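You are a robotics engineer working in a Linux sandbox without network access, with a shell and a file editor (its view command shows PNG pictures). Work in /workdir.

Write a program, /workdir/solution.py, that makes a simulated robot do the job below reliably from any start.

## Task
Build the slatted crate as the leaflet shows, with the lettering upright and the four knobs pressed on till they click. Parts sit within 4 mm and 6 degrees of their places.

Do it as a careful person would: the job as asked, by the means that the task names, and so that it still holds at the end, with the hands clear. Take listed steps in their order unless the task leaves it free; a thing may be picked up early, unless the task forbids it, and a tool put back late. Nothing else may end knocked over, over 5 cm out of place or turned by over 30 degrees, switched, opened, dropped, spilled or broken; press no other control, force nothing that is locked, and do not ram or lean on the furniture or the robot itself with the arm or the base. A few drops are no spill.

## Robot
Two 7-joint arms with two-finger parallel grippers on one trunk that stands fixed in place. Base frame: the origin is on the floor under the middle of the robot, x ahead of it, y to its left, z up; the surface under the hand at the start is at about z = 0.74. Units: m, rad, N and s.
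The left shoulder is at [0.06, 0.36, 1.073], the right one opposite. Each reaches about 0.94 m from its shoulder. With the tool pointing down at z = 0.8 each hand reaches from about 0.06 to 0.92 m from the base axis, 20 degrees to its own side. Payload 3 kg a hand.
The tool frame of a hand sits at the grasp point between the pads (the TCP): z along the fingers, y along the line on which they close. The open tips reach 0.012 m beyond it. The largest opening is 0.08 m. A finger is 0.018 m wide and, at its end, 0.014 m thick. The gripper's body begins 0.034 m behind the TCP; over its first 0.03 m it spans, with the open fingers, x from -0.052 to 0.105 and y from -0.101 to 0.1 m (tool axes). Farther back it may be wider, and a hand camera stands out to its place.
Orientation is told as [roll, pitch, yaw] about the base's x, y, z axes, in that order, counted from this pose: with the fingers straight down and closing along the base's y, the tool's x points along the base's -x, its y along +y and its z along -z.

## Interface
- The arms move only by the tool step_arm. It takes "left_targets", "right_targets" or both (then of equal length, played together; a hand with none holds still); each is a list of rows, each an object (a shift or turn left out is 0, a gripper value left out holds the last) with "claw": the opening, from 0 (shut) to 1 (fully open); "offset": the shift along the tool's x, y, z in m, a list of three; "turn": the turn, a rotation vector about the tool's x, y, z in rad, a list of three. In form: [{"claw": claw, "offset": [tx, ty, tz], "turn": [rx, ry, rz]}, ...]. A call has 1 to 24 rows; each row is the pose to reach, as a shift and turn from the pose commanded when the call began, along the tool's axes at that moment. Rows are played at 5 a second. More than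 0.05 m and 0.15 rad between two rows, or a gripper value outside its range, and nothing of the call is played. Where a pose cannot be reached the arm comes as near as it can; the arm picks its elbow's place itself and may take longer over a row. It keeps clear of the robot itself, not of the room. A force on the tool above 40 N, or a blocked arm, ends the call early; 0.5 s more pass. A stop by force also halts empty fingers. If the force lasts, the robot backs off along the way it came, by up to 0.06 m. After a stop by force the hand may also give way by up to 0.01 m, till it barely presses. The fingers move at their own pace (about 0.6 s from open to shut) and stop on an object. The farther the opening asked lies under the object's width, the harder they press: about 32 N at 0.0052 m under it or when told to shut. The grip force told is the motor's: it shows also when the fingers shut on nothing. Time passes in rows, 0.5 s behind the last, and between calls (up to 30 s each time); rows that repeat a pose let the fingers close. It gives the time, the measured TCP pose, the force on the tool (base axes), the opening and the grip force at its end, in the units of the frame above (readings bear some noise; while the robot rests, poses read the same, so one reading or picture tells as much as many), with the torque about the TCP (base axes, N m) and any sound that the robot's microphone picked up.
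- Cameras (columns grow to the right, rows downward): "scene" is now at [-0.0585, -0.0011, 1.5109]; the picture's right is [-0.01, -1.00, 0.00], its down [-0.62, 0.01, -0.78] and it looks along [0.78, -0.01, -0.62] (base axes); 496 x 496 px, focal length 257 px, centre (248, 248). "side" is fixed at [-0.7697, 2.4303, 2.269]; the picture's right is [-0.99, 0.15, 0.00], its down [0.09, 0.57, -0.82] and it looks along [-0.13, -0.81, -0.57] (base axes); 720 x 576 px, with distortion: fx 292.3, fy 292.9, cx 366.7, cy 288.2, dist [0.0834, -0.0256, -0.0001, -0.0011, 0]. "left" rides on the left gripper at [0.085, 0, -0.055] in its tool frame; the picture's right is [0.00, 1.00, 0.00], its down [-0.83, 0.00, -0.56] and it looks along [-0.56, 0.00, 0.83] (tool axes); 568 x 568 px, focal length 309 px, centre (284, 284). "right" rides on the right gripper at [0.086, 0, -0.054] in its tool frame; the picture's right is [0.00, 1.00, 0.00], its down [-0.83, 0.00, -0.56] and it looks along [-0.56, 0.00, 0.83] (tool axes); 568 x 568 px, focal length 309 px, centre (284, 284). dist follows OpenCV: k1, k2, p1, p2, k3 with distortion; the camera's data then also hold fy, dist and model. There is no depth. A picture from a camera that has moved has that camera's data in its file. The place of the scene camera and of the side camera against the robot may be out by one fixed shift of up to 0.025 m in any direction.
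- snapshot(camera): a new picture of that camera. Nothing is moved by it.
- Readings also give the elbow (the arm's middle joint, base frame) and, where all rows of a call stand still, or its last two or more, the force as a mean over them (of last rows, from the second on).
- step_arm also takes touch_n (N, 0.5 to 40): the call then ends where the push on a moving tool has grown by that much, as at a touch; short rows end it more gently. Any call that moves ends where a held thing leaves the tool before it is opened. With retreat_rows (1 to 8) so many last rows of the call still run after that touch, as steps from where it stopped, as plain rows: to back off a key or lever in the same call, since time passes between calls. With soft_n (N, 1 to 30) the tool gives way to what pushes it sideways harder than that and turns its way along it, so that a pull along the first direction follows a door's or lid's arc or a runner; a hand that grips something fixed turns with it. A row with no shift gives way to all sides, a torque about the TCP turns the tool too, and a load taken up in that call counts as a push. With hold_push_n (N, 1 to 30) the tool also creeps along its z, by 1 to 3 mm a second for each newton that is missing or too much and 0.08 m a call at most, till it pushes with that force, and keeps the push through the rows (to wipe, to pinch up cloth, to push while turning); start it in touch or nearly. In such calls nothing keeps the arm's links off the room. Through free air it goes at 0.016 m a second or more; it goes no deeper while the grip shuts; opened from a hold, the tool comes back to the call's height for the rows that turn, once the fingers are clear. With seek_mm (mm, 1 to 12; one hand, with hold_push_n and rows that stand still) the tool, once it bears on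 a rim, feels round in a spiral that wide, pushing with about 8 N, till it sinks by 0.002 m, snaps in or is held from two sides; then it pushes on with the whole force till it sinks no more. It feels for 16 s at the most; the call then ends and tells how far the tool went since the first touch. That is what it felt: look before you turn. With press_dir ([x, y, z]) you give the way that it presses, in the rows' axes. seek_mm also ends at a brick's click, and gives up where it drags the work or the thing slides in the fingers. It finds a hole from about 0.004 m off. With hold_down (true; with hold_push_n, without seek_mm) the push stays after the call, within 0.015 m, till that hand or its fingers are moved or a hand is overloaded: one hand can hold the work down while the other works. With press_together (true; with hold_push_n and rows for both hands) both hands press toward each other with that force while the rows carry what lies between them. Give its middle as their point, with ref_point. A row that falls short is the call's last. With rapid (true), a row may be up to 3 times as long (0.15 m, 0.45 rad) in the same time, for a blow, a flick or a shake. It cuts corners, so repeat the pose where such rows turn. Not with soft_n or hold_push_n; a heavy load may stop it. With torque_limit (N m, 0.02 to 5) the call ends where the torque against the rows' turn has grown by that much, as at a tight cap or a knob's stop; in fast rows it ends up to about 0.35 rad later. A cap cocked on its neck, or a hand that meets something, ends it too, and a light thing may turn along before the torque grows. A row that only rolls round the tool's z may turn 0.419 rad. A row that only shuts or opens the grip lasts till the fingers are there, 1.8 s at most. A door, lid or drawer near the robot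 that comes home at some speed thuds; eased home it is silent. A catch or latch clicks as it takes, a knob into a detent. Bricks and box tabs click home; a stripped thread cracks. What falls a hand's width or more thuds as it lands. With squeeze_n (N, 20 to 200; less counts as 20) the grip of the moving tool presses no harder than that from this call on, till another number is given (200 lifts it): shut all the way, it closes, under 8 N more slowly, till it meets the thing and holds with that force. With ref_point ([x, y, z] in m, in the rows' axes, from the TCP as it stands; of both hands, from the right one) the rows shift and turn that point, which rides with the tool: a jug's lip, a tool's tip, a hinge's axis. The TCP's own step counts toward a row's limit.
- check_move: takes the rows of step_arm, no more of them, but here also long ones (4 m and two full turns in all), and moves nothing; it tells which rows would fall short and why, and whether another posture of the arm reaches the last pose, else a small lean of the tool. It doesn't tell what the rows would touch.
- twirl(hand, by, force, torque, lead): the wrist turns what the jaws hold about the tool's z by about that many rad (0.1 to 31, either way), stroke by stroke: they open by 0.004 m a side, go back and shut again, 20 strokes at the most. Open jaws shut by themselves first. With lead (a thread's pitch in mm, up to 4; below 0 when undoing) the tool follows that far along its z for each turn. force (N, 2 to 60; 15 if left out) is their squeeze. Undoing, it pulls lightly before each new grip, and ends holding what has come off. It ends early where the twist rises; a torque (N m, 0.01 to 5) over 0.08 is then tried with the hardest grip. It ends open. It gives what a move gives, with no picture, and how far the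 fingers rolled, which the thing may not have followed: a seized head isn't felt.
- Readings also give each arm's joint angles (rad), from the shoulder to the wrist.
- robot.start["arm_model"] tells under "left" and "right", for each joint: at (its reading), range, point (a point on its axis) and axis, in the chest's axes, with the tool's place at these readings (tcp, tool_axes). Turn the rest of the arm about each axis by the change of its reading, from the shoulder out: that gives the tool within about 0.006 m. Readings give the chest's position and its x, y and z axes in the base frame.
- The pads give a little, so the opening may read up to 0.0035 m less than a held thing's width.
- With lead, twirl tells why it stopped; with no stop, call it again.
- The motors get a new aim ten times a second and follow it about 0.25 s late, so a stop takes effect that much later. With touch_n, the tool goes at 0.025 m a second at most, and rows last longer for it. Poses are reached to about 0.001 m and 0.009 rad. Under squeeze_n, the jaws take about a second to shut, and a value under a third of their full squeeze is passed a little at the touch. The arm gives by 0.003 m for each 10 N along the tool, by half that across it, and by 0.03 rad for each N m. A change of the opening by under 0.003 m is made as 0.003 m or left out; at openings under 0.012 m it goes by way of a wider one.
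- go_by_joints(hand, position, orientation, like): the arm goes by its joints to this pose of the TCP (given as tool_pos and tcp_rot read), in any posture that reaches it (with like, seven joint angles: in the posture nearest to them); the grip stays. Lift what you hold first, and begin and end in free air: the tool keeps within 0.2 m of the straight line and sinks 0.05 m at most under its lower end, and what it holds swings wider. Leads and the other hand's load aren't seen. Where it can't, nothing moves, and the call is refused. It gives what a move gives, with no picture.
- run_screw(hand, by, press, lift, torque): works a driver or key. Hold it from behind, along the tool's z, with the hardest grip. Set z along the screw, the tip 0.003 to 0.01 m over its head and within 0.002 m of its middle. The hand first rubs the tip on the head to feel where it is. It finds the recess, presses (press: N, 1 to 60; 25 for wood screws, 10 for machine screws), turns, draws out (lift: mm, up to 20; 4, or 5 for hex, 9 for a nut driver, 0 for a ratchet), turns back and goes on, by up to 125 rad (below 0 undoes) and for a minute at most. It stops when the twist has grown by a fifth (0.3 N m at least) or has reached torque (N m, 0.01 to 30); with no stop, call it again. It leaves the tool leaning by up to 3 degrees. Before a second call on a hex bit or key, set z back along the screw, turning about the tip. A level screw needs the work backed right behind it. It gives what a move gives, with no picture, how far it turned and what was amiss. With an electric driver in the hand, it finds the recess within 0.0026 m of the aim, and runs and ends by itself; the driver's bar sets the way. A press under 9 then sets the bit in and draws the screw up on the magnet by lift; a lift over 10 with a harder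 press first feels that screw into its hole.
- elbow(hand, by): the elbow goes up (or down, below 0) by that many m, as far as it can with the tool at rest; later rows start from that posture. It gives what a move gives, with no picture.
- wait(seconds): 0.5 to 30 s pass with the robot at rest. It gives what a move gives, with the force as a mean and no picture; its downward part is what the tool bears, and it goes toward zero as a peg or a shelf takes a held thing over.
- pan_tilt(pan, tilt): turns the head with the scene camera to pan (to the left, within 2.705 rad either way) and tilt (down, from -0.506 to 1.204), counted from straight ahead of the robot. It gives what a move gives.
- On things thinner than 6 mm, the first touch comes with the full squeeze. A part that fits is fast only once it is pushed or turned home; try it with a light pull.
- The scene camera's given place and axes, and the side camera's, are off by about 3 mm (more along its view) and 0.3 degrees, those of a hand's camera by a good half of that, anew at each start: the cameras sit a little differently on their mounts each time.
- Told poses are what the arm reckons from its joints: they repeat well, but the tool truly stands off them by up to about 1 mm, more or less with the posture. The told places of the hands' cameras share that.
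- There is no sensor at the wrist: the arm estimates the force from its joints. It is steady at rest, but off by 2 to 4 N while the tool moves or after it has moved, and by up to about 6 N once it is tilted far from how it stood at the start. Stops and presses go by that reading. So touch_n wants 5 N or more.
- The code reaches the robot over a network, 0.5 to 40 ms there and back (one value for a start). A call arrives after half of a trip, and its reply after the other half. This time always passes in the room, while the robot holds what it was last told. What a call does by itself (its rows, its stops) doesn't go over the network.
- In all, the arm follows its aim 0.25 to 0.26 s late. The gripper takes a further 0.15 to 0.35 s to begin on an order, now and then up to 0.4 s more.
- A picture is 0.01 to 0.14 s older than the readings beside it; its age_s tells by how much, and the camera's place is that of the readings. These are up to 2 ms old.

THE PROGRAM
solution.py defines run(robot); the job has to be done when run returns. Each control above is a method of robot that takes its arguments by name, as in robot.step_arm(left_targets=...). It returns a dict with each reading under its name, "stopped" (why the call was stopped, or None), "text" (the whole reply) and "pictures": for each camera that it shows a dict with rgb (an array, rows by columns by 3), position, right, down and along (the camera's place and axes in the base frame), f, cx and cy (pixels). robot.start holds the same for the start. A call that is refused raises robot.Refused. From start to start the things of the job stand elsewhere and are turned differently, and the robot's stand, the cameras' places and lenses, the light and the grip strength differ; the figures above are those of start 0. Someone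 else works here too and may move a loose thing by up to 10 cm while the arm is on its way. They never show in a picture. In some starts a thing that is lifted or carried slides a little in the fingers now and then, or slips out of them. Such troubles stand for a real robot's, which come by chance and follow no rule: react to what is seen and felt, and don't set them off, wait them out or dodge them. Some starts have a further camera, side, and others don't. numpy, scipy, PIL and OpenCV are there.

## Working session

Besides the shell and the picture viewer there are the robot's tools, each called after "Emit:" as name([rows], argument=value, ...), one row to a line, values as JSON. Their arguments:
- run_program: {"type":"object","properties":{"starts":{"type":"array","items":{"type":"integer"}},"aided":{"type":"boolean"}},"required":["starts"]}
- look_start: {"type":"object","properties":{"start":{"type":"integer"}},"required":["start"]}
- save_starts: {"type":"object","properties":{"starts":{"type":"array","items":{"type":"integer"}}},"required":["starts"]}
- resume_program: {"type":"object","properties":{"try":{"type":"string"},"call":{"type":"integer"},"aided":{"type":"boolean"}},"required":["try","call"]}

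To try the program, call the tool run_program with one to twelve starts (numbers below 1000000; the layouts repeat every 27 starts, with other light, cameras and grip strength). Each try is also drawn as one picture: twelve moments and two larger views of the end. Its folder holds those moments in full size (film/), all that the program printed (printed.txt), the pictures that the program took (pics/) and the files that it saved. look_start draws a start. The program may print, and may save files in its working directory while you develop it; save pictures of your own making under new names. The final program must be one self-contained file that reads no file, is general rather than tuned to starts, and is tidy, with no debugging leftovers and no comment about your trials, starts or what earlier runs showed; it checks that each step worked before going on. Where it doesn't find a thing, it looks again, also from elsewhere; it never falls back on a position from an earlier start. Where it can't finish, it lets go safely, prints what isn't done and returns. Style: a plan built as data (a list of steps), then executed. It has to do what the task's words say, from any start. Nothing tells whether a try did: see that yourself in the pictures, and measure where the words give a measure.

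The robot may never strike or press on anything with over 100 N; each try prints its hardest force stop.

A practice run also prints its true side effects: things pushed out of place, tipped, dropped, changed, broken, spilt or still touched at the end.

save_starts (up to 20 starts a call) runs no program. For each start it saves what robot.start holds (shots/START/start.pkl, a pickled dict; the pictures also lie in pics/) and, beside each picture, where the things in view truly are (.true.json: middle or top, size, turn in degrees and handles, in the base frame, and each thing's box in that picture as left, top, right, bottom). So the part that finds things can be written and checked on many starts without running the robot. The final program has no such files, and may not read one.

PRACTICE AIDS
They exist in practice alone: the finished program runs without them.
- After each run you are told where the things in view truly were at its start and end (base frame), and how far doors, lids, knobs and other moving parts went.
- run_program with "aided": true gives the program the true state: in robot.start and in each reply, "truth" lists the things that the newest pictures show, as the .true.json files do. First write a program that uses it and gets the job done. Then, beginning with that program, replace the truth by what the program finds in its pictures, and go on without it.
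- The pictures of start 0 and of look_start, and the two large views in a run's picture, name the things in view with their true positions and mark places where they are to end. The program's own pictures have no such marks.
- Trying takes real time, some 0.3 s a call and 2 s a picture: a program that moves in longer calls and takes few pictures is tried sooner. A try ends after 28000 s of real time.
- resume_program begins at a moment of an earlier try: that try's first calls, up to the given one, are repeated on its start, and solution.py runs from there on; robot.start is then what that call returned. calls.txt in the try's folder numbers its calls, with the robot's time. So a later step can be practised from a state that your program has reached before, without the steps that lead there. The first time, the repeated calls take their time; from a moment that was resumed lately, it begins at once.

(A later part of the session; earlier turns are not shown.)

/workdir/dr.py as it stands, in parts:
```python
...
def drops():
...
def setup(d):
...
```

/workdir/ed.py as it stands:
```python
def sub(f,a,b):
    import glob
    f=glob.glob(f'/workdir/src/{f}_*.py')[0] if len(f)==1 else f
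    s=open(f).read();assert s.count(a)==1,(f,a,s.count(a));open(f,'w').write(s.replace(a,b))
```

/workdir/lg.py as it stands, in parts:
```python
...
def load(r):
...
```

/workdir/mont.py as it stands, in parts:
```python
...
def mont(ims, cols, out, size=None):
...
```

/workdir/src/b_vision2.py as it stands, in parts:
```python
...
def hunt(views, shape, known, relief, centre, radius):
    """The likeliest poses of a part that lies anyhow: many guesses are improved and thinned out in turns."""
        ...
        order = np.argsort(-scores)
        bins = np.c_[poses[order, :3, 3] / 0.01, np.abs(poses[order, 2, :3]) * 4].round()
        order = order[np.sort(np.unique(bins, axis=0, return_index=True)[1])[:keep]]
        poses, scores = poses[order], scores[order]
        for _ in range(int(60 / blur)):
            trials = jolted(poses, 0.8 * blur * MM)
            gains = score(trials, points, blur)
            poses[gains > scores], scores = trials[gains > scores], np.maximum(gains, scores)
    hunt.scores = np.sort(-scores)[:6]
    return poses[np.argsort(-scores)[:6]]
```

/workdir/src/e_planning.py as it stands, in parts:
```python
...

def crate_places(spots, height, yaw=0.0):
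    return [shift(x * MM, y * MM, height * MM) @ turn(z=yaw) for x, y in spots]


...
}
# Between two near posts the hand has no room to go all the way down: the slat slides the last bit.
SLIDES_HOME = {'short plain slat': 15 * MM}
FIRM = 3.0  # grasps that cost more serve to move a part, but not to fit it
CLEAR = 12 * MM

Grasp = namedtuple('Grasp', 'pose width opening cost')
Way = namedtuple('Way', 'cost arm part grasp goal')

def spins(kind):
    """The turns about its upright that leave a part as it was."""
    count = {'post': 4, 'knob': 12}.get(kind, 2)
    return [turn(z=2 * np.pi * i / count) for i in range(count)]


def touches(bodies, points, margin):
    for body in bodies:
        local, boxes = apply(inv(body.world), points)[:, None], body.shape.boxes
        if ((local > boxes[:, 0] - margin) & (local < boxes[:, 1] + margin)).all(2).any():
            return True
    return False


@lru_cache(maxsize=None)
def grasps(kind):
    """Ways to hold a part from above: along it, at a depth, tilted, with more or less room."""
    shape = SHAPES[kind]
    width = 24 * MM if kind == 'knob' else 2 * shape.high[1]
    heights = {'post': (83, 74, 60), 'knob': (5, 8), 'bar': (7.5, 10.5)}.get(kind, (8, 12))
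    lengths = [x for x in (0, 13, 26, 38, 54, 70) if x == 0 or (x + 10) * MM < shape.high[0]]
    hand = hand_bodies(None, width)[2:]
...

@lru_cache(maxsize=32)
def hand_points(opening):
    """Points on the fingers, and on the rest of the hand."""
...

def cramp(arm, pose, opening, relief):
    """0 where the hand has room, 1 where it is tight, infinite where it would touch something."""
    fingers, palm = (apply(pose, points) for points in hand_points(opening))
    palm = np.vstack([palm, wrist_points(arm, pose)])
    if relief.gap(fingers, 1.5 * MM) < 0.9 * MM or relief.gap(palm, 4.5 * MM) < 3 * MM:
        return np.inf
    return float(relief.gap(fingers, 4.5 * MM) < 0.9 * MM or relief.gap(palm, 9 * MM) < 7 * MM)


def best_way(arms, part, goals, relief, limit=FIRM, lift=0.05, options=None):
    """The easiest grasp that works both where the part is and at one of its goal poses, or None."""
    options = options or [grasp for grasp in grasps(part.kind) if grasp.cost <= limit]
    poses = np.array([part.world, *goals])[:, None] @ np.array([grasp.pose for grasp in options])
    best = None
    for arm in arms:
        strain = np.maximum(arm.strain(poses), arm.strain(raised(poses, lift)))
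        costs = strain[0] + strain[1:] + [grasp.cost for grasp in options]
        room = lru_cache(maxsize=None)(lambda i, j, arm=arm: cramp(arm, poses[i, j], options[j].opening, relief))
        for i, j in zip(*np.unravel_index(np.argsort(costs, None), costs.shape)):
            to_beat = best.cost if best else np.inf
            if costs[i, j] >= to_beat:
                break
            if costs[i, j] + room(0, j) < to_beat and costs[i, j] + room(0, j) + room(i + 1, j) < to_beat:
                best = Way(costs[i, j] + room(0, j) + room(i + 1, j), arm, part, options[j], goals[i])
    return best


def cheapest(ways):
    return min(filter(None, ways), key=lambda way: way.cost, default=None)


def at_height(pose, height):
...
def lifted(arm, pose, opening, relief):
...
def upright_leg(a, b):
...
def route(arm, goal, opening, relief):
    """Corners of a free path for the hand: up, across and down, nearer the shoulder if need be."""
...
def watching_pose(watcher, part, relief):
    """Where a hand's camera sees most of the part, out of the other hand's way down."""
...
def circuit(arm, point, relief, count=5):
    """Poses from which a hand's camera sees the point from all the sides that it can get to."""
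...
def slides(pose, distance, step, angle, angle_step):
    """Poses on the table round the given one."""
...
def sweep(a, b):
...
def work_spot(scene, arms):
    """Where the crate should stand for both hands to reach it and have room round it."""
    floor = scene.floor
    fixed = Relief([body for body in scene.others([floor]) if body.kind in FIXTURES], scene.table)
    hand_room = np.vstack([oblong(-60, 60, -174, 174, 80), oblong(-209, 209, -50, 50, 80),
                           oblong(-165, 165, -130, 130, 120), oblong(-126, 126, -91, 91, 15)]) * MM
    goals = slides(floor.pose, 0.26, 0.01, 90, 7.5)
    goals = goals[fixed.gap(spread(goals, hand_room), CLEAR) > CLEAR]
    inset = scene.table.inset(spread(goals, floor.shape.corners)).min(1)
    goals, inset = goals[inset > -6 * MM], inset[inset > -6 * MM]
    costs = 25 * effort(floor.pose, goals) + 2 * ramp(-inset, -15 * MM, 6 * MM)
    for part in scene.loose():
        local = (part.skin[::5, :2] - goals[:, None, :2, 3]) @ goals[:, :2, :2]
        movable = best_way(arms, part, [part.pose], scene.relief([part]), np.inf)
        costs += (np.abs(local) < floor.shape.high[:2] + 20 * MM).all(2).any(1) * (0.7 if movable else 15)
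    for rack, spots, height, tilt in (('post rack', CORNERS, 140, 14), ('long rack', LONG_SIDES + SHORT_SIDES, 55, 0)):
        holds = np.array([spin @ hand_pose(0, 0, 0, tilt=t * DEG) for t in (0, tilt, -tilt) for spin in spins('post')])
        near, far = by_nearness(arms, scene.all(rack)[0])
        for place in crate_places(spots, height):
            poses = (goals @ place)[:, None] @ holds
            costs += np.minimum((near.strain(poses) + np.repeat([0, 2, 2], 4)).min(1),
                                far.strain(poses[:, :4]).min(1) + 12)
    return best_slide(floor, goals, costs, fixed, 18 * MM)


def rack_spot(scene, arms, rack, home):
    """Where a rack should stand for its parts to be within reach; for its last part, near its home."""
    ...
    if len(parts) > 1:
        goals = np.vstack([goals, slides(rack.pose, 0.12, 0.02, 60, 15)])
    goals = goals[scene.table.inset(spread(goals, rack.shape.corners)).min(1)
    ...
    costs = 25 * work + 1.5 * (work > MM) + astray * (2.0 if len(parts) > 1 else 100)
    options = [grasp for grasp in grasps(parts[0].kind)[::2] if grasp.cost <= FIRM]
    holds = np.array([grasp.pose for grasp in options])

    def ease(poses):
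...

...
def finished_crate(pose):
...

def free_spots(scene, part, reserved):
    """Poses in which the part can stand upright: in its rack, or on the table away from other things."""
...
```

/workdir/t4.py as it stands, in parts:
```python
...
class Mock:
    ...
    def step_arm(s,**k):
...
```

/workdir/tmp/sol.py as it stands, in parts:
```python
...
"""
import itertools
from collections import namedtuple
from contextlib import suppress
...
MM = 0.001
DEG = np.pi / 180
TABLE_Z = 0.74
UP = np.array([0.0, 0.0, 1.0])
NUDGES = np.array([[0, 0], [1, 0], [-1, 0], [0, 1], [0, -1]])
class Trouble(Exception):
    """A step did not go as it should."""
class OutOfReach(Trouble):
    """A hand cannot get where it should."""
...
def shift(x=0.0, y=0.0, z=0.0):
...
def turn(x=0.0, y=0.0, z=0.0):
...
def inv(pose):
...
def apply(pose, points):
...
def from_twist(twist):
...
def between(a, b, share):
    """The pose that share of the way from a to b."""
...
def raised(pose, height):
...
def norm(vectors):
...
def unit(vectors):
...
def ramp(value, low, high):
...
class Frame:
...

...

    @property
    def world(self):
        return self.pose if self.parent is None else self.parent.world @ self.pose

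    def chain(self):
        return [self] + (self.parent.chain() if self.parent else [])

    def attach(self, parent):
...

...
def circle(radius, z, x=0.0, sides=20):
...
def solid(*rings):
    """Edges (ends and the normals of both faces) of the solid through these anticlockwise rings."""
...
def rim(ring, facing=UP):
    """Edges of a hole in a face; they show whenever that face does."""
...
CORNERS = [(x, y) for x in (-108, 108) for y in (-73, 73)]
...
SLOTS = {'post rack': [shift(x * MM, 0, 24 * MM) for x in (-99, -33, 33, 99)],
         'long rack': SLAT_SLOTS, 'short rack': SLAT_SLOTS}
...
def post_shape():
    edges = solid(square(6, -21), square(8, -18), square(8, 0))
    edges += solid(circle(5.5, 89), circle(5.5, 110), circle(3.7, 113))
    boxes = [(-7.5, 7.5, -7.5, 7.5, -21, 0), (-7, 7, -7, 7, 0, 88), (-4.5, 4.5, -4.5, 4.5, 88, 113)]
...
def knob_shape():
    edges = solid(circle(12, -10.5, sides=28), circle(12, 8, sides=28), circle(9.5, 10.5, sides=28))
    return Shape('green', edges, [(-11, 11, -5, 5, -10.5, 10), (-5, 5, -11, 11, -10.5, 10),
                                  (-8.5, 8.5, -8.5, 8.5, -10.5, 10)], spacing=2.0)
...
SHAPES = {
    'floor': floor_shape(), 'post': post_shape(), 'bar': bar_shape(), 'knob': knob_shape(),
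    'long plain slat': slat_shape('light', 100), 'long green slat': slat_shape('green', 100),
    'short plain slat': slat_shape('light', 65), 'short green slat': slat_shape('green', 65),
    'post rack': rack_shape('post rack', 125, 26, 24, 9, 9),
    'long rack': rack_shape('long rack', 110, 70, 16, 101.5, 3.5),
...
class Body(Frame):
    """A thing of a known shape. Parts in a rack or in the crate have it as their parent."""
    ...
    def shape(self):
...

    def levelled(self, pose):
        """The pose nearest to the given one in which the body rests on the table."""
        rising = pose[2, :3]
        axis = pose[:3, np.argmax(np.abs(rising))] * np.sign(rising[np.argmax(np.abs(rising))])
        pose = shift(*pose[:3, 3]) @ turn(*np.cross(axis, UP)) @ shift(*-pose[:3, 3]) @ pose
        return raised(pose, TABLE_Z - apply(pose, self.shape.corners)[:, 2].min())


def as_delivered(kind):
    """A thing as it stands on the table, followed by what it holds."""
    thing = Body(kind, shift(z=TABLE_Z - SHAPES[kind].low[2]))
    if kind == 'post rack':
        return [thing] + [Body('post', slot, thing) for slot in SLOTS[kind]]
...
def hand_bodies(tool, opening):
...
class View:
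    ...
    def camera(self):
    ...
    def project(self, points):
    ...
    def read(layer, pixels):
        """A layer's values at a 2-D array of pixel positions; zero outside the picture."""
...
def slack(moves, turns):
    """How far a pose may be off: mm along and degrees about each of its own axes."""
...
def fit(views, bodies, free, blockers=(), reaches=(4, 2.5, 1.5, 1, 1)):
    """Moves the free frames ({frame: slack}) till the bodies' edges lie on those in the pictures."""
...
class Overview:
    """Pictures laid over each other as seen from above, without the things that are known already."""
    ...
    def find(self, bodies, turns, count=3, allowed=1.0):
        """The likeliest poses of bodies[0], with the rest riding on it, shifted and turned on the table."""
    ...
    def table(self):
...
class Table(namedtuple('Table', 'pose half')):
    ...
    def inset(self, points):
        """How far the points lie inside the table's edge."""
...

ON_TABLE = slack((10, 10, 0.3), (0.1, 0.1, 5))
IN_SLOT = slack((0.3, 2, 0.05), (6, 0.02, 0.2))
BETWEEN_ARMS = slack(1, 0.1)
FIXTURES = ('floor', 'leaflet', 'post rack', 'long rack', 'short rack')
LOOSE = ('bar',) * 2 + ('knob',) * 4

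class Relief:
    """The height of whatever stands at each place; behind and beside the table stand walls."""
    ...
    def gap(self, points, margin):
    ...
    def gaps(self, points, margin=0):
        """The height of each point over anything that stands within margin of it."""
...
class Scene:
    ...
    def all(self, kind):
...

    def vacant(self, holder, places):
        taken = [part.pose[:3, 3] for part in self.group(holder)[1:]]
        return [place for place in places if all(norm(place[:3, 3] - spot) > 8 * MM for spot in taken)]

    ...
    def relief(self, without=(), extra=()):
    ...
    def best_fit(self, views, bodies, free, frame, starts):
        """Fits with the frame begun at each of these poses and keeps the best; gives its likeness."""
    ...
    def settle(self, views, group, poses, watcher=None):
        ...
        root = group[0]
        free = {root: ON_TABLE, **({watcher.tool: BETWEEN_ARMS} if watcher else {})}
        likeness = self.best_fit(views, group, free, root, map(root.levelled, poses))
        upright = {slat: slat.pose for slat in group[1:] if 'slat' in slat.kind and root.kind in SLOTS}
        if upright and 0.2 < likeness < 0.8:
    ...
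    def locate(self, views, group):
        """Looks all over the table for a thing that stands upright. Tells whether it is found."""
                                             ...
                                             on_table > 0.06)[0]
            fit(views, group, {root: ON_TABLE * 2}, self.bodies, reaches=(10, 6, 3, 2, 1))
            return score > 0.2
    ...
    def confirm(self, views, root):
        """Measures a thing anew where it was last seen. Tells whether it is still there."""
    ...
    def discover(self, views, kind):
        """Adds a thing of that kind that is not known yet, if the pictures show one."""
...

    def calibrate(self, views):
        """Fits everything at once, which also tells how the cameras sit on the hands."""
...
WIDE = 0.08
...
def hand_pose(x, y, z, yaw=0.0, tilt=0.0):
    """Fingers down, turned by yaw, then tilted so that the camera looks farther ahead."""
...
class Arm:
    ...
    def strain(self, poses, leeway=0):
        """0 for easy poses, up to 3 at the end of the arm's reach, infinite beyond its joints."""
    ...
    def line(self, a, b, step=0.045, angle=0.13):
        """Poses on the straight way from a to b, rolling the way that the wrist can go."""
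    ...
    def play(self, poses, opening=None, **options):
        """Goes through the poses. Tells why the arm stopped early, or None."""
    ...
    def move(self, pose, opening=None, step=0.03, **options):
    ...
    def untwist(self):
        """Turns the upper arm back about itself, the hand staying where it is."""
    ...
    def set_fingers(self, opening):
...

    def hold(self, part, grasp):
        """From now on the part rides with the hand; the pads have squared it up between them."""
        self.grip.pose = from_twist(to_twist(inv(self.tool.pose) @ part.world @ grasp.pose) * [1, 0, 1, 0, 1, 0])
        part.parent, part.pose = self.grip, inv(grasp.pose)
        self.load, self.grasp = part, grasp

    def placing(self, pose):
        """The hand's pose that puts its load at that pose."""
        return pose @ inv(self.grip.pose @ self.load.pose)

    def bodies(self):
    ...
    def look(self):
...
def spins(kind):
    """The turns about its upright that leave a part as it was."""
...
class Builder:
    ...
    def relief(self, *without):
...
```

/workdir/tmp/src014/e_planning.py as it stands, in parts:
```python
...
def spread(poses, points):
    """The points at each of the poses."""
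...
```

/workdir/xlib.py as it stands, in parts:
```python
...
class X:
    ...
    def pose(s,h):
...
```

View /workdir/tmp/a.png

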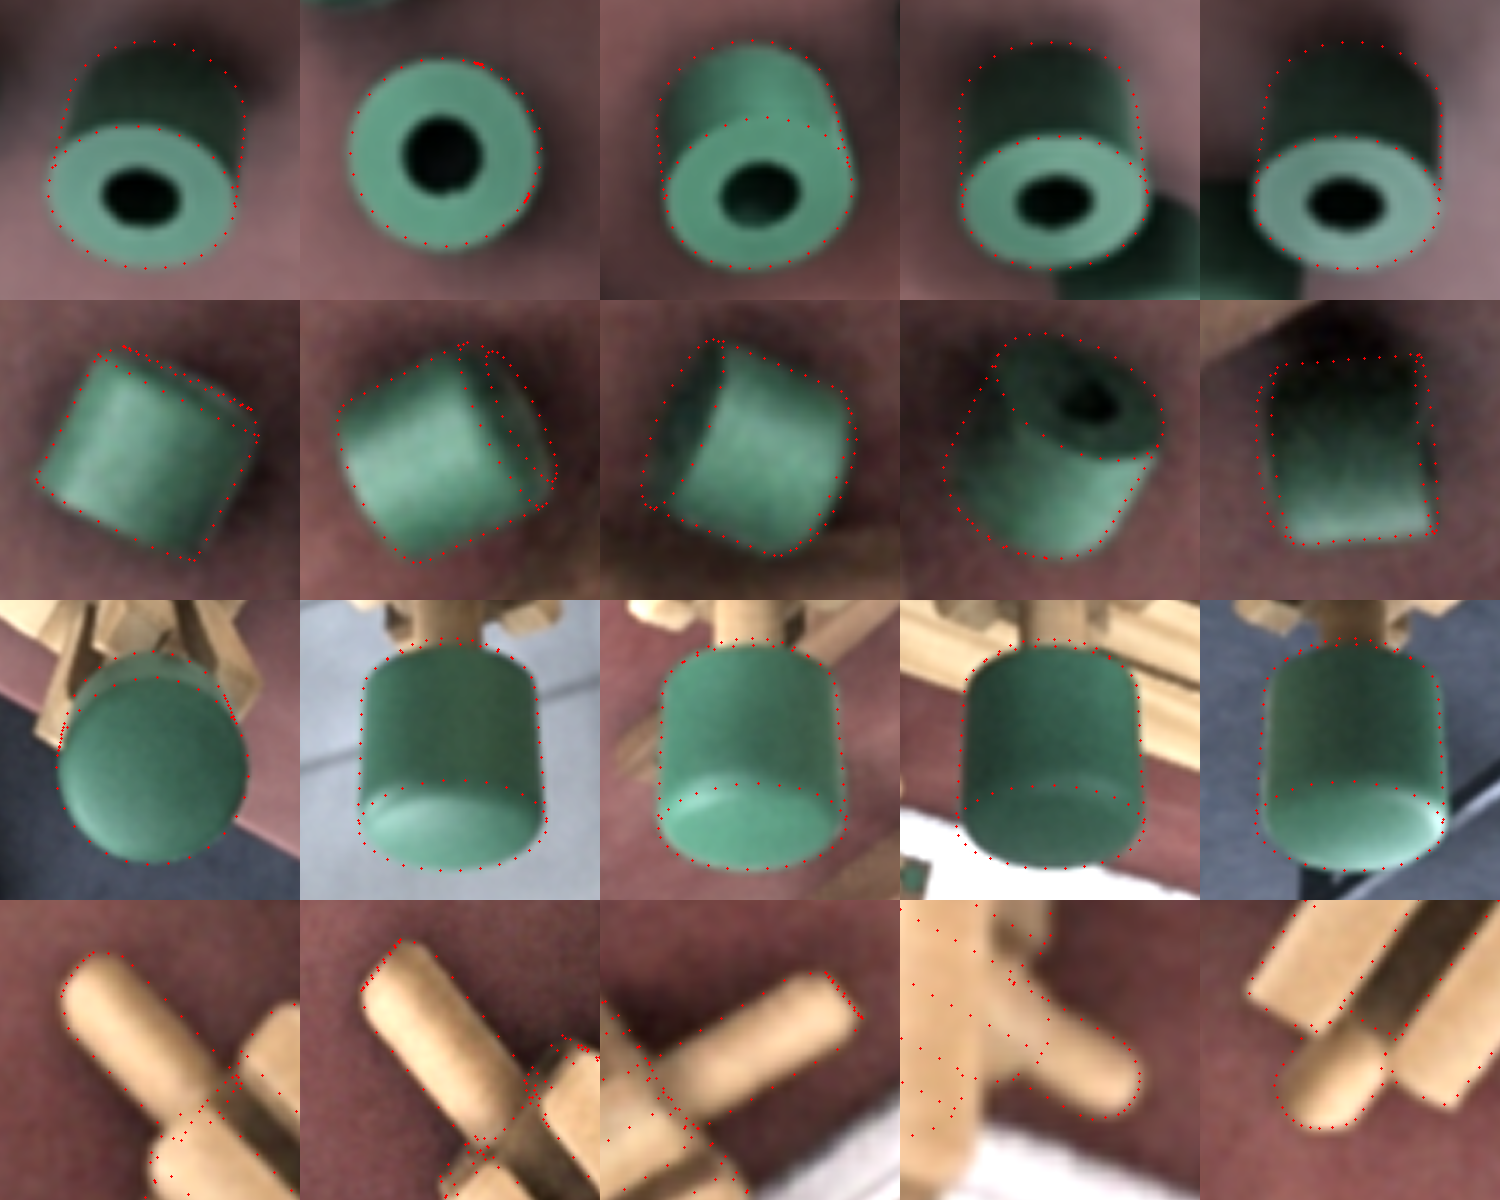

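```bash
cd /workdir && python - <<'E'
from ed import sub
sub('a',"solid(circle(5.5, 89), circle(5.5, 110), circle(3.7, 113))","solid(circle(5, 89), circle(5, 110.5), circle(3.3, 113))")
sub('a',"""    edges = solid(circle(12, -10.5, sides=28), circle(12, 8, sides=28), circle(9.5, 10.5, sides=28))
""","""    edges = solid(*[circle(radius, z, sides=28) for radius, z in ((12, -10.5), (12, 8), (11.5, 9.1), (10, 10.1))])
    edges += rim(circle(5.3, -10.5), -UP)
""")
s=open('src/b_vision2.py').read()
s+='''

def face_picture(views, pose, half_x, half_y):
    """The brightness of an oblong round the pose, a pixel to the mm, as seen from its z; None if it faces away."""
    facing = [unit(view.camera[:3, 3] - pose[:3, 3]) @ pose[:3, 2] for view in views]
    xs, ys = np.meshgrid(np.arange(-half_x, half_x + 1), np.arange(half_y, -half_y - 1, -1))
    points = apply(pose, np.dstack([xs, ys, 0 * xs]) * MM)
    pictures = [view.read(view.image, view.project(points)[0]).mean(2) * share ** 2
                for view, share in zip(views, facing) if share > 0.25]
    return sum(pictures) if pictures else None


def uprightness(views, part):
    """Above zero if the part's z points to its top, as told by a knob's hole or a slat's lettering."""
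    if part.kind == 'knob':
        ends = [face_picture(views, part.world @ turn(x=angle) @ shift(z=10 * MM), 7, 7) for angle in (0, np.pi)]
        top, bottom = (0.7 if end is None else end[5:10, 5:10].mean() / end[::14, ::14].mean() for end in ends)
        return top - bottom
    if part.kind == 'long green slat':
        word = cv2.putText(np.zeros((60, 400), np.uint8), 'HUERTALLO', (0, 50), cv2.FONT_HERSHEY_TRIPLEX, 2, 255, 3)
        left, top, width, height = cv2.boundingRect(word)
        word = cv2.resize(word[top:top + height, left:left + width], (W, H), interpolation=cv2.INTER_AREA)
        faces = [face_picture(views, part.world @ spin @ turn(x=np.pi / 2) @ shift(z=3 * MM), 70, 13)
                 for spin in spins(part.kind)]
        return sum(sign * cv2.matchTemplate(np.float32(face), np.float32(word[::sign, ::sign]), cv2.TM_CCOEFF_NORMED).max()
                   for face in faces if face is not None for sign in (1, -1))
    return 1.0 if part.kind == 'post' else part.world[2, 2]
'''
open('src/b_vision2.py','w').write(s)
E
cat > t12.py <<'E'
from dr import *
import os
D=drops();ims=[];print(cv2.__version__)
sol.W,sol.H=112,14
for n,d in enumerate(D):
    if d['kind'] not in sys.argv[1:]: continue
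    S,V=setup(d);b=Body(d['kind'],d['last'])
    f=f'tmp/hq{n}.pkl'
    if not os.path.exists(f): pickle.dump(hunt(V,b.shape,S.bodies,S.relief(),b.middle,0.15),open(f,'wb'))
    P=pickle.load(open(f,'rb'))
    L=S.best_fit(V,[b],{b:slack(8,8)},b,P);u=uprightness(V,b)
    print(n,'%.2f'%L,'%.2f'%u,b.pose[2,2].round(2),'-> z',(b.pose[2,2]*np.sign(u)).round(2))
    if 'slat' in b.kind:
        for spin in spins(b.kind):
            f=face_picture(V,b.world@spin@turn(x=np.pi/2)@shift(z=3*MM),70,13)
            if f is not None: ims.append(cv2.resize(np.uint8(f/f.max()*255),None,fx=5,fy=5,interpolation=0))
word = cv2.putText(np.zeros((135, 705), np.uint8), 'HUERTALLO', (0, 50), cv2.FONT_HERSHEY_TRIPLEX, 2, 255, 3)
mont(ims+[word],1,'tmp/a.png')
E
python t12.py knob 'long green slat'
```

```text
4.12.0
3 0.72 0.11 -0.04 -> z -0.04
6 0.79 -0.27 -0.37 -> z 0.37
7 0.76 0.35 0.04 -> z 0.04
10 0.77 0.52 -0.0 -> z -0.0
15 0.89 0.64 -1.0 -> z -1.0
18 0.80 0.31 0.01 -> z 0.01
19 0.84 -0.84 0.06 -> z -0.06
22 0.83 0.24 1.0 -> z 1.0
27 0.74 0.22 1.0 -> z 1.0
30 0.83 -0.28 -0.9 -> z 0.9
31 0.75 0.24 0.04 -> z 0.04
34 0.77 0.46 0.03 -> z 0.03
```

View /workdir/tmp/a.png

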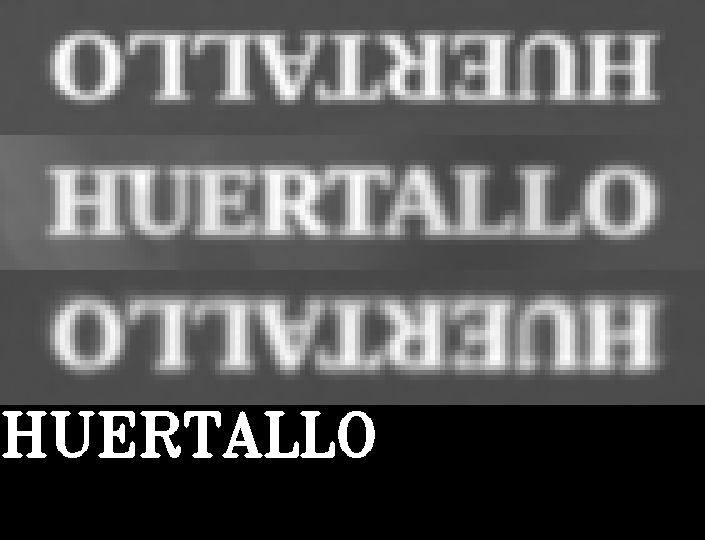

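```bash
cd /workdir && python - <<'E'
from ed import sub
import re
B2='/workdir/src/b_vision2.py'
sub(B2,"(W, H)","(122, 14)")
sub(B2,"    hunt.scores = np.sort(-scores)[:6]\n","")
sub(B2,"""        top, bottom = (0.7 if end is None else end[5:10, 5:10].mean() / end[::14, ::14].mean() for end in ends)
""","""        top, bottom = (0.7 if end is None else cv2.blur(end, (3, 3))[5:10, 5:10].min() / np.quantile(end, 0.7)
                       for end in ends)
""")
# geometry
sub('a','''    def levelled(self, pose):
        """The pose nearest to the given one in which the body rests on the table."""
        rising = pose[2, :3]
        axis = pose[:3, np.argmax(np.abs(rising))] * np.sign(rising[np.argmax(np.abs(rising))])
        pose = shift(*pose[:3, 3]) @ turn(*np.cross(axis, UP)) @ shift(*-pose[:3, 3]) @ pose
        return raised(pose, TABLE_Z - apply(pose, self.shape.corners)[:, 2].min())
''','''    def levelled(self, pose):
        """The pose nearest to the given one in which the body rests on the table."""
        rising = pose[2, :3]
        rests = np.abs(rising) == np.abs(rising).max()
        rolls = self.kind == 'knob' and abs(rising[2]) < 0.7
        pose = pose @ turn(*np.cross(unit(rising * ([1, 1, 0] if rolls else rests)), rising))
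        return raised(pose, TABLE_Z - apply(pose, self.shape.points)[:, 2].min())

    def apart(self, a, b):
        """How far the body's corners lie apart at two poses."""
        return norm(apply(a, self.shape.corners) - apply(b, self.shape.corners)).max()
''')
sub('a','''def as_delivered(''','''def spins(kind):
    """The turns about its upright that leave a part as it was."""
    count = {'post': 4, 'knob': 12}.get(kind, 2)
    return [turn(z=2 * np.pi * i / count) for i in range(count)]


def crate_places(spots, height, yaw=0.0):
    return [shift(x * MM, y * MM, height * MM) @ turn(z=yaw) for x, y in spots]


LONG_SIDES, SHORT_SIDES = [(0, -73), (0, 73)], [(-108, 0), (108, 0)]
# The parts in the leaflet's order, with their poses on the crate's floor.
PLACES = {
    'post': crate_places(CORNERS, 24),
    'long plain slat': crate_places(LONG_SIDES, 46), 'short plain slat': crate_places(SHORT_SIDES, 46, np.pi / 2),
    'long green slat': crate_places(LONG_SIDES, 90), 'short green slat': crate_places(SHORT_SIDES, 90, np.pi / 2),
    'bar': crate_places(SHORT_SIDES, 119, np.pi / 2), 'knob': crate_places(CORNERS, 135.5),
}


def as_delivered(''')
s=open('src/e_planning.py').read()
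s=s[:s.index('def crate_places')]+s[s.index('# Between two near'):]
s=s[:s.index('def spins(')]+s[s.index('def touches('):]
s=s.replace("Grasp = namedtuple('Grasp', 'pose width opening cost')","""# A grasp's poses are the hand's in the part's frame: as it comes, and once the pads have squared the part up.
Grasp = namedtuple('Grasp', 'pose held width opening cost')""")
a,b=s.index('@lru_cache(maxsize=None)\ndef grasps'),s.index('@lru_cache(maxsize=32)')
s=s[:a]+'''def grasp_fan(kind, sides, width, lengths, heights, best_length=0, skews=(0,)):
    """Grasps from each of the sides (which are alike): along the part, at a depth, tilted, skewed, wide or narrow."""
    hand = hand_bodies(None, width * MM)[2:]
    found = []
    for x, (depth, z), tilt in itertools.product({*lengths, *(-x for x in lengths)}, enumerate(heights),
                                                 (0, 10, -10, 18, -18, 26, -26, 35, -35, 45, -45)):
        pose = hand_pose(x * MM, 0, z * MM, tilt=tilt * DEG)
        cost = ((abs(x) - best_length) / 32) ** 2 + (tilt / 24) ** 2 + 0.4 * depth
        if touches(hand, apply(inv(sides[0] @ pose), SHAPES[kind].skin), 3 * MM):
            continue
        for side, skew, (room, extra) in itertools.product(sides, skews, ((18, 0), (11, 0.5))):
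            coming = side @ shift(z=(z - 6) * MM) @ turn(x=skew * DEG) @ shift(z=(6 - z) * MM) @ pose
            found.append(Grasp(coming, side @ pose, width * MM, (width + room) * MM, cost + extra + abs(skew) / 6))
    return found


@lru_cache(maxsize=None)
def grasps(kind, skews=(0,), flip=0.0):
    """Ways to hold an upright part from above."""
    high = SHAPES[kind].high / MM
    heights = {'post': (83, 74, 60), 'knob': (5, 8), 'bar': (7.5, 10.5)}.get(kind, (8, 12))
    lengths = [x for x in (0, 13, 26, 38, 54, 70) if x == 0 or x + 10 < high[0]]
    sides = [turn(x=flip) @ spin for spin in spins(kind)]
    return grasp_fan(kind, sides, 24 if kind == 'knob' else 2 * high[1], lengths, heights, skews=skews)


@lru_cache(maxsize=None)
def any_grasps(kind):
    """Ways to hold a part however it lies."""
    def sides(*turns):
        return [spin @ side @ turn(z=angle) for spin in spins(kind) for side in turns for angle in (0, np.pi)]

    skews, half = (0, 18, -18), SHAPES[kind].high[0] / MM
    if kind == 'knob':
        odd = grasp_fan(kind, sides(turn(y=np.pi / 2), turn(y=np.pi)), 24, (0, 4), (4.5, 7))
    elif kind == 'post':
        odd = grasp_fan(kind, sides(shift(z=45 * MM) @ turn(y=np.pi / 2)), 26, (0, 15, 30), (1, 4.5), 15)
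    elif kind == 'bar':
        odd = grasp_fan(kind, sides(turn(x=np.pi / 2)), 12, (0, 25, 50, 75), (4, 9), 50, skews)
    else:
        lengths = np.linspace(0, half - 34, int(half / 20))
        odd = (grasp_fan(kind, sides(turn(x=np.pi / 2)), 34, lengths, (5, 10.2, 12.5), 45, skews)
               + grasp_fan(kind, sides(turn(x=np.pi / 2)), 44, [half - 10], (5, 10.2, 12.5), 45, skews)
               + grasps(kind, flip=np.pi))
    return odd + grasps(kind, (0,) if kind in ('knob', 'post') else skews)


def fingertips_on(part):
    """Ways to set the shut fingers' tips on a lying part."""
    found, skin = [], part.skin
    axis = np.argmax(part.shape.high)
    for share in (0, 0.3, -0.3) if part.kind != 'knob' else (0,):
        spot = (part.middle + share * part.shape.high[axis] * part.world[:3, axis])[:2]
        top = skin[norm(skin[:, :2] - spot) < 12 * MM, 2].max()
        for yaw, tilt in itertools.product(range(0, 360, 30), (0, -22, -42)):
            pose = hand_pose(0, 0, 0, yaw * DEG, tilt * DEG)
            tip = apply(pose, [7 * MM * np.sign(tilt), 0, 12 * MM])
            pose = inv(part.world) @ shift(*np.r_[spot, top + 1.5 * MM] - tip) @ pose
            found.append(Grasp(pose, pose, 0, 0, abs(tilt) / 40 + 5 * abs(share)))
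    return found


'''+s[b:]
s=s.replace('''def cheapest(ways):''','''def ways_to_lift(arms, part, relief):
    """The ways to take a part from where it lies, the easiest first; of like grasps only the best."""
    options = any_grasps(part.kind)
    poses = part.world @ np.array([grasp.pose for grasp in options])
    index = np.flatnonzero((np.abs(poses[:, 2, 1]) < np.sin(25 * DEG)) & (poses[:, 2, 2] < -0.6))
    own = [options[j].cost + 4 * abs(poses[j, 2, 1]) for j in index]
    costs = np.array([np.maximum(arm.strain(poses[index]), arm.strain(raised(poses[index], 0.05))) + own
                      for arm in arms])
    queue = [(cost, False, i, index[j]) for (i, j), cost in np.ndenumerate(costs) if cost < np.inf]
    heapq.heapify(queue)
    offered = set()
    while queue and queue[0][0] < np.inf:
        cost, checked, i, j = heapq.heappop(queue)
        grasp = options[j]
        likes = (i, *grasp.held[2].round(4), round(norm(grasp.held[:2, 3]), 4),
                 round(grasp.held[:2, 3] @ grasp.held[:2, 2], 4))
        if likes not in offered and checked:
            offered.add(likes)
            yield Way(cost, arms[i], part, grasp, None)
        elif likes not in offered:
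            heapq.heappush(queue, (cost + cramp(arms[i], poses[j], grasp.opening, relief), True, i, j))


def handiest(arm, hold, opening, goals, relief):
    """Of the goals for a part that is held so, the index of the one that is reached most easily, or None."""
    poses = np.reshape(goals, (-1, 4, 4)) @ hold
    costs = np.maximum(arm.strain(poses, 1), arm.strain(raised(poses, 0.05), 1))
    costs = [cost + cramp(arm, pose, opening, relief, 1) if cost < np.inf else cost for cost, pose in zip(costs, poses)]
    return np.argmin(costs) if min(costs, default=np.inf) < np.inf else None


def meeting_pose(giver, hold, grasp):
    """A pose in the air at which one hand can hold a part while the other takes it, or None."""
    backs = [apply(pose, [0, 0, -0.2]) for pose in (hold, grasp.pose)]
    middle = (hold[:3, 3] + grasp.pose[:3, 3]) / 2
    across = unit(backs[0] - backs[1]) * giver.side
    ahead = unit(np.cross(across, np.mean(backs, 0) - middle + MM * hold[:3, 1]))
    frame = np.vstack([np.c_[ahead, across, np.cross(ahead, across), middle], [0, 0, 0, 1]])
    turns = np.array(list(itertools.product((0, -0.35, 0.35), repeat=3)))
    poses = np.array([shift(0.64, 0, 1.02) @ turn(*angles) for angles in turns]) @ inv(frame)
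    costs = 2 * norm(turns) + sum(arm.strain(poses @ pose @ shift(z=back)) for back in (0, -0.05)
                                  for arm, pose in ((giver, hold), (giver.other, grasp.pose)))
    return poses[np.argmin(costs)] if costs.min() < np.inf else None


def cheapest(ways):''')
s=s.replace('''def cramp(arm, pose, opening, relief):''','''def cramp(arm, pose, opening, relief, leeway=0):''')
s=s.replace('''    if relief.gap(fingers, 1.5 * MM) < 0.9 * MM or relief.gap(palm, 4.5 * MM) < 3 * MM:
''','''    if (relief.gap(fingers, (1.5 - 1.5 * leeway) * MM) < (0.9 - 2 * leeway) * MM
            or relief.gap(palm, (4.5 - 3 * leeway) * MM) < (3 - 2 * leeway) * MM):
''')
s=s[:s.index('def free_spots(')]+'''def resting_poses(arm, part, hold, upright, table, relief):
    """Where a part that is held so can be left on free table, upright or on its side; the best first."""
    def lean(pose):
        if upright:
            return np.arccos(np.clip(pose[2, 2], -1, 1))
        return np.arccos(min(1, norm(pose[2, :2]) if part.kind == 'knob' else np.abs(pose[2, :2]).max()))

    pose = min((hand_pose(0, 0, 0, tilt=tilt * DEG) @ inv(hold) for tilt in range(-48, 29)), key=lean)
    if lean(pose) > 22 * DEG:
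        return []
    pose = pose if part.kind == 'knob' else part.levelled(pose)
    pose = shift(*-pose[:2, 3], TABLE_Z - apply(pose, part.shape.points)[:, 2].min()) @ pose
    spots = slides(shift(*table.pose[:2, 3]), 0.6, 0.025, 0, 1)
    spots = spots[(table.inset(spots[:, :3, 3]) > 0.035) & (relief.gaps(spots[:, :3, 3], 0.036) > -TABLE_Z - MM)]
    around = np.vstack([circle(70, 28), circle(120, 45), circle(160, 110)]) * MM + TABLE_Z * UP
    costs = (3 * norm(spots[:, :2, 3] - part.middle[:2]) + 6 * (relief.gaps(spread(spots, around), 0.018) < 0).mean(1)
             + (0.5 if upright else 3) * ramp(-table.inset(spots[:, :3, 3]), -0.12, -0.03))
    yaws = np.array([turn(z=yaw * DEG) @ pose for yaw in range(0, 360, 30)])
    poses = (spots[:, None] @ yaws).reshape(-1, 4, 4)
    costs = np.repeat(costs, len(yaws)) + np.maximum(arm.strain(poses @ hold), arm.strain(raised(poses, 0.05) @ hold))
    poses = poses[np.argsort(costs)[:np.isfinite(costs).sum()]]
    outline = spread(poses, part.shape.skin[::11])
    outline[..., 2] = TABLE_Z + MM
    return poses[(table.inset(outline).min(1) > 25 * MM) & (relief.gap(outline, 27 * MM) > 0)]


def best_stroke(arms, part, table, relief):
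    """The shift over the table after which a part is most easily picked up; zero if there is none."""
    points = apply(part.world, part.shape.core)
    points = points[relief.gaps(points) > 0]
    axis = part.world[:3, np.argmax(part.shape.high)]
    ways = list(apply(turn(z=np.arctan2(axis[1], axis[0])), circle(1, 0, sides=16)))
    best, least = np.zeros(3), np.inf
    for step in range(1, 41):
        ways = [way for way in ways if relief.gap(points + 4 * MM * step * way, 0) > -MM
                and table.inset(part.middle + 4 * MM * step * way) > 0.045]
        for stroke in (4 * MM * step * way for way in ways if step % 4 == 0 and step / 4 < least):
            way = next(ways_to_lift(arms, Body(part.kind, shift(*stroke) @ part.world), relief), None)
            if way and way.cost + step / 4 < least:
                best, least = stroke, way.cost + step / 4
    return best
'''
s=s.replace("movable = best_way(arms, part, [part.pose], scene.relief([part]), np.inf)","movable = any(ways_to_lift(arms, part, scene.relief([part])))")
s=s.replace("def best_way(arms, part, goals, relief, limit=FIRM, lift","def best_way(arms, part, goals, relief, lift").replace("if grasp.cost <= limit]","if grasp.cost <= FIRM]")
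open('src/e_planning.py','w').write(s)
sub('a',"import itertools\n","import heapq\nimport itertools\n")
sub('d',"part.world @ grasp.pose) *","part.world @ grasp.pose) *")
sub('d',"self.grip, inv(grasp.pose)","self.grip, inv(grasp.held)")
sub('d','''    def placing(self, pose):
        """The hand's pose that puts its load at that pose."""
        return pose @ inv(self.grip.pose @ self.load.pose)
''','''    @property
    def hold(self):
        """The hand's pose in the frame of its load."""
        return inv(self.grip.pose @ self.load.pose)
''')
sub('d',"    def hold(self, part, grasp):","    def carry(self, part, grasp):")
# scene
sub('c',"ON_TABLE = slack((10, 10, 0.3), (0.1, 0.1, 5))\n","")
sub('c',"class Relief:",'''def resting(pose):
    """The slack of a thing that rests so: it may slide and turn on what carries it."""
    upright = np.abs(pose[2, :3]) == np.abs(pose[2, :3]).max()
    return slack(np.where(upright, 0.3, 10), np.where(upright, 5, 0.1))


class Relief:''')
sub('c',"""        free = {root: ON_TABLE, **({watcher.tool: BETWEEN_ARMS} if watcher else {})}
        likeness = self.best_fit(views, group, free, root, map(root.levelled, poses))
""","""        free = {root: resting(poses[0]), **({watcher.tool: BETWEEN_ARMS} if watcher else {})}
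        on_table = root.kind in FIXTURES or root.apart(poses[0], root.levelled(poses[0])) < 2.5 * MM
        likeness = self.best_fit(views, group, free, root, map(root.levelled, poses) if on_table else poses)
""")
sub('c',"{root: ON_TABLE * 2}","{root: resting(root.pose) * 2}")
sub('c','''    def vacant(self, holder, places):
        taken = [part.pose[:3, 3] for part in self.group(holder)[1:]]
''','''    def racks_for(self, kind):
        return self.all(kind.split()[0] + ' rack')

    def vacant(self, holder, kind):
        """The free places for parts of that kind in a rack or in the crate."""
        taken = [part.pose[:3, 3] for part in self.group(holder)[1:]]
        places = SLOTS.get(holder.kind, PLACES[kind])
''')
sub('c','''    def calibrate(self''','''    def track_down(self, views, part, radius):
        """Looks for a missing part in any pose round where it was; gives the likeness of the best find."""
        holders = self.racks_for(part.kind) + [self.floor] * (part.kind != 'knob')
        berths = [(holder, place) for holder in holders for place in self.vacant(holder, part.kind)]
        guesses = [*hunt(views, part.shape, self.bodies, self.relief(), part.middle, radius),
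                   *(holder.pose @ place for holder, place in berths)]
        self.best_fit(views, [part], {part: slack(8, 8)}, part, guesses)
        pose = part.pose @ turn(x=np.pi * (uprightness(views, part) < 0))
        if part.kind == 'knob':
            pose = pose @ turn(z=np.arctan2(pose[2, 1], pose[2, 0]))
        likeness = self.best_fit(views, [part], {part: slack(8, 8)}, part, [pose])
        for (holder, place), spin in itertools.product(berths, spins(part.kind)):
            if part.apart(part.world, holder.pose @ place @ spin) < (3.5 if holder is self.floor else 7) * MM:
                part.parent, part.pose = holder, place
        return likeness

    def calibrate(self''')
E
cat > src/f_skills.py <<'E'


# ---------------------------------------------------------------- doing the work

IN_HAND = slack((8, 0.5, 8), (0.4, 10, 0.4))
TOUCH = 7
HAND_GAP = 0.022
MOVES = 12


def lookouts(arm):
    side = arm.side
    return [hand_pose(0.58, 0.33 * side, 1.05, 0, 0.12), hand_pose(0.73, 0.48 * side, 1.04, -1.57 * side),
            hand_pose(0.70, 0.22 * side, 1.0, -1.57 * side), hand_pose(0.58, 0.08 * side, 0.97, -0.2 * side)]


class Builder:
    def __init__(self, robot):
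        self.arms = left, right = Arm(robot, 'left'), Arm(robot, 'right')
        left.other, right.other = right, left
        self.scene = Scene()
        self.homes = {}
        self.spot = None
        self.missing = []

    # ---- moving

    @property
    def loaded(self):
        return next((arm for arm in self.arms if arm.load), None)

    def relief(self, *without):
        return self.scene.relief([*without, *(arm.load for arm in self.arms)])

    def above(self, arm, pose, opening):
        return lifted(arm, pose, opening, self.relief())

    def fly(self, arm, goal, opening=None):
        """Goes by a free path; empty fingers take the given opening once they are in the clear."""
        corners = [arm.aim] + route(arm, goal, max(arm.opening, opening or 0), self.relief())
        legs = [arm.line(a, b, 0.02 if upright_leg(a, b) else 0.04) + [b] for a, b in zip(corners, corners[1:])]
        rises_first = opening is not None and len(legs) > 1 and corners[1][2, 3] > corners[0][2, 3] + 3 * MM
        stopped = rises_first and arm.play(legs.pop(0))
        if stopped or arm.play([pose for leg in legs for pose in leg] + [goal], opening):
            raise Trouble(f'the {arm.name} hand met something on its way')

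    def park(self, arm):
        if arm.twisted:
            self.fly(arm, hand_pose(0.62, 0.36 * arm.side, 1.06))
            arm.untwist()
        if norm(arm.aim[:3, 3] - arm.rest[:3, 3]) > 0.02:
            self.fly(arm, arm.rest, None if arm.load else WIDE)

    def travel(self, arm, goal, opening=None):
        self.park(arm.other)
        if arm.twisted:
            self.park(arm)
        self.fly(arm, goal, opening)

    def withdraw(self, arm):
        arm.move(self.above(arm, arm.aim, arm.opening), step=0.012)

    # ---- looking

    def watch(self, watcher, part):
        """A picture of a part that the other hand is busy with."""
        pose = watching_pose(watcher, part, self.relief())
        if pose is not None and norm(pose[:3, 3] - watcher.aim[:3, 3]) > 0.06:
            with suppress(OutOfReach):
                self.fly(watcher, pose, WIDE)
        return watcher.look()

    def look_from(self, arm, poses):
        views = []
        for pose in poses:
            with suppress(OutOfReach):
                self.travel(arm, pose, WIDE)
            views.append(arm.look())
        return views

    def look_closely(self, point):
        arms = [arm for arm in self.arms if not arm.load]
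        arm = min(arms, key=lambda arm: norm(arm.shoulder - point))
        return self.look_from(arm, circuit(arm, point, self.relief()) or lookouts(arm))

    def look_around(self):
        return [view for arm in self.arms if not arm.load for view in self.look_from(arm, lookouts(arm))]

    def search(self, part):
        """Looks for a missing part: round its last place, and in between all over the table."""
        scene = self.scene
        for attempt in range(3):
            if attempt:
                part.parent, part.pose = None, scene.table.pose
                scene.track_down(self.look_around(), part, 0.6)
            views = self.look_closely(np.r_[part.middle[:2], min(part.middle[2], TABLE_Z + 0.03)])
            for fixture in scene.bodies:
                if fixture.kind in (*SLOTS, 'floor') and norm(fixture.middle - part.middle) < 0.22:
                    scene.confirm(views, fixture)
            if scene.track_down(views, part, 0.15) > 0.6:
                scene.bodies.append(part)
                return True
        return False

    def lose(self, part):
        part.attach(None)
        self.scene.bodies.remove(part)
        self.missing.append(part)

    def refind(self, thing, views):
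        """Measures a thing anew, looking round for it if need be. Tells whether it was where it had been."""
        group = self.scene.group(thing)
        if self.scene.confirm(views, thing):
            return True
        if thing.kind not in FIXTURES:
            self.lose(thing)
        elif not self.scene.locate(views, group):
            self.scene.locate(self.look_around(), group)
        return False

    def check(self, part, views):
        thing = part.chain()[-1]
        before = thing.pose
        if not self.refind(thing, views) or thing.apart(before, thing.pose) > 10 * MM:
            raise Trouble(f'the {thing.kind} is not where it was')
        self.check_upright(part, views)

    @staticmethod
    def check_upright(part, views):
        if part.world[2, 2] > 0.9 and uprightness(views, part) < -0.25:
            part.pose = part.pose @ turn(x=np.pi)
            raise Trouble(f'the {part.kind} is upside down')

    def measure_load(self, arm, views, holder=None, play=IN_HAND):
        """Measures how the load sits in the fingers, together with the thing that is to take it."""
        grip, part = arm.grip, arm.load
        free = {grip: play, **{view.tool: BETWEEN_ARMS for view in views[1:]}}
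        if holder:
            self.check(holder, views)
        for size in (0, 1, 0.5):
            jolts = [from_twist(sign * size * row) for row in np.diag(play) if row.max() > 2 * MM for sign in (1, -1)]
            starts = [grip.pose] + [grip.pose @ jolt for jolt in jolts if size]
            if self.scene.best_fit(views, [part], free, grip, starts) > 0.6:
                break
        if holder:
            fit(views, [part, *self.scene.group(holder)], {**free, holder: resting(holder.pose)}, self.scene.bodies)
        if part.kind != 'knob':
            self.check_upright(part, views)

    # ---- holding things

    def hover(self, way):
        """Has a close look from just over the part; gives the hand's pose for the grasp."""
        arm, part, grasp = way.arm, way.part, way.grasp
        self.travel(arm, raised(self.above(arm, part.world @ grasp.pose, grasp.opening), 0.015), grasp.opening)
        self.check(part, [arm.look()])
        return part.world @ grasp.pose

    @staticmethod
    def close_on(arm, part, grasp, pose):
        if arm.move(pose, step=0.005, touch_n=TOUCH) and norm(arm.tool.pose[:3, 3] - pose[:3, 3]) > 3 * MM:
            raise Trouble(f'the fingers met something on their way to the {part.kind}')
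        arm.set_fingers(0)
        if abs(arm.opening - grasp.width) > 3 * MM:
            arm.set_fingers(grasp.opening)
            raise Trouble(f'the fingers did not close on the {part.kind}')

    def take_hold(self, way):
        arm, part, grasp, pose = way.arm, way.part, way.grasp, self.hover(way)
        arm.move(raised(self.above(arm, pose, grasp.opening), -6 * MM), grasp.opening, step=0.012)
        try:
            self.close_on(arm, part, grasp, pose)
        except Trouble:
            self.lose(part)
            raise

    def pick_up(self, way):
        self.take_hold(way)
        way.arm.carry(way.part, way.grasp)
        way.arm.move(raised(way.arm.aim, 0.028), step=0.006)

    @staticmethod
    def let_go(arm):
        arm.load.attach(None)
        arm.load = None
        arm.set_fingers(arm.grasp.opening)

    def slide(self, thing, goal):
        """Slides a rack or the crate over the table, held by one of the parts that stand in it."""
        if thing.apart(thing.pose, goal) < 8 * MM:
            return
        parts = self.scene.group(thing)[1:]
        way = cheapest(best_way(self.arms, part, [goal @ part.pose], self.relief(part), lift=0) for part in parts)
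        if not way:
            raise Trouble(f'there is no hold by which to slide the {thing.kind}')
        self.take_hold(way)
        arm, begin = way.arm, thing.pose
        hold = inv(begin) @ arm.aim
        shares = np.linspace(0, 1, int(thing.apart(begin, goal) / (5 * MM)) + 2)[1:]
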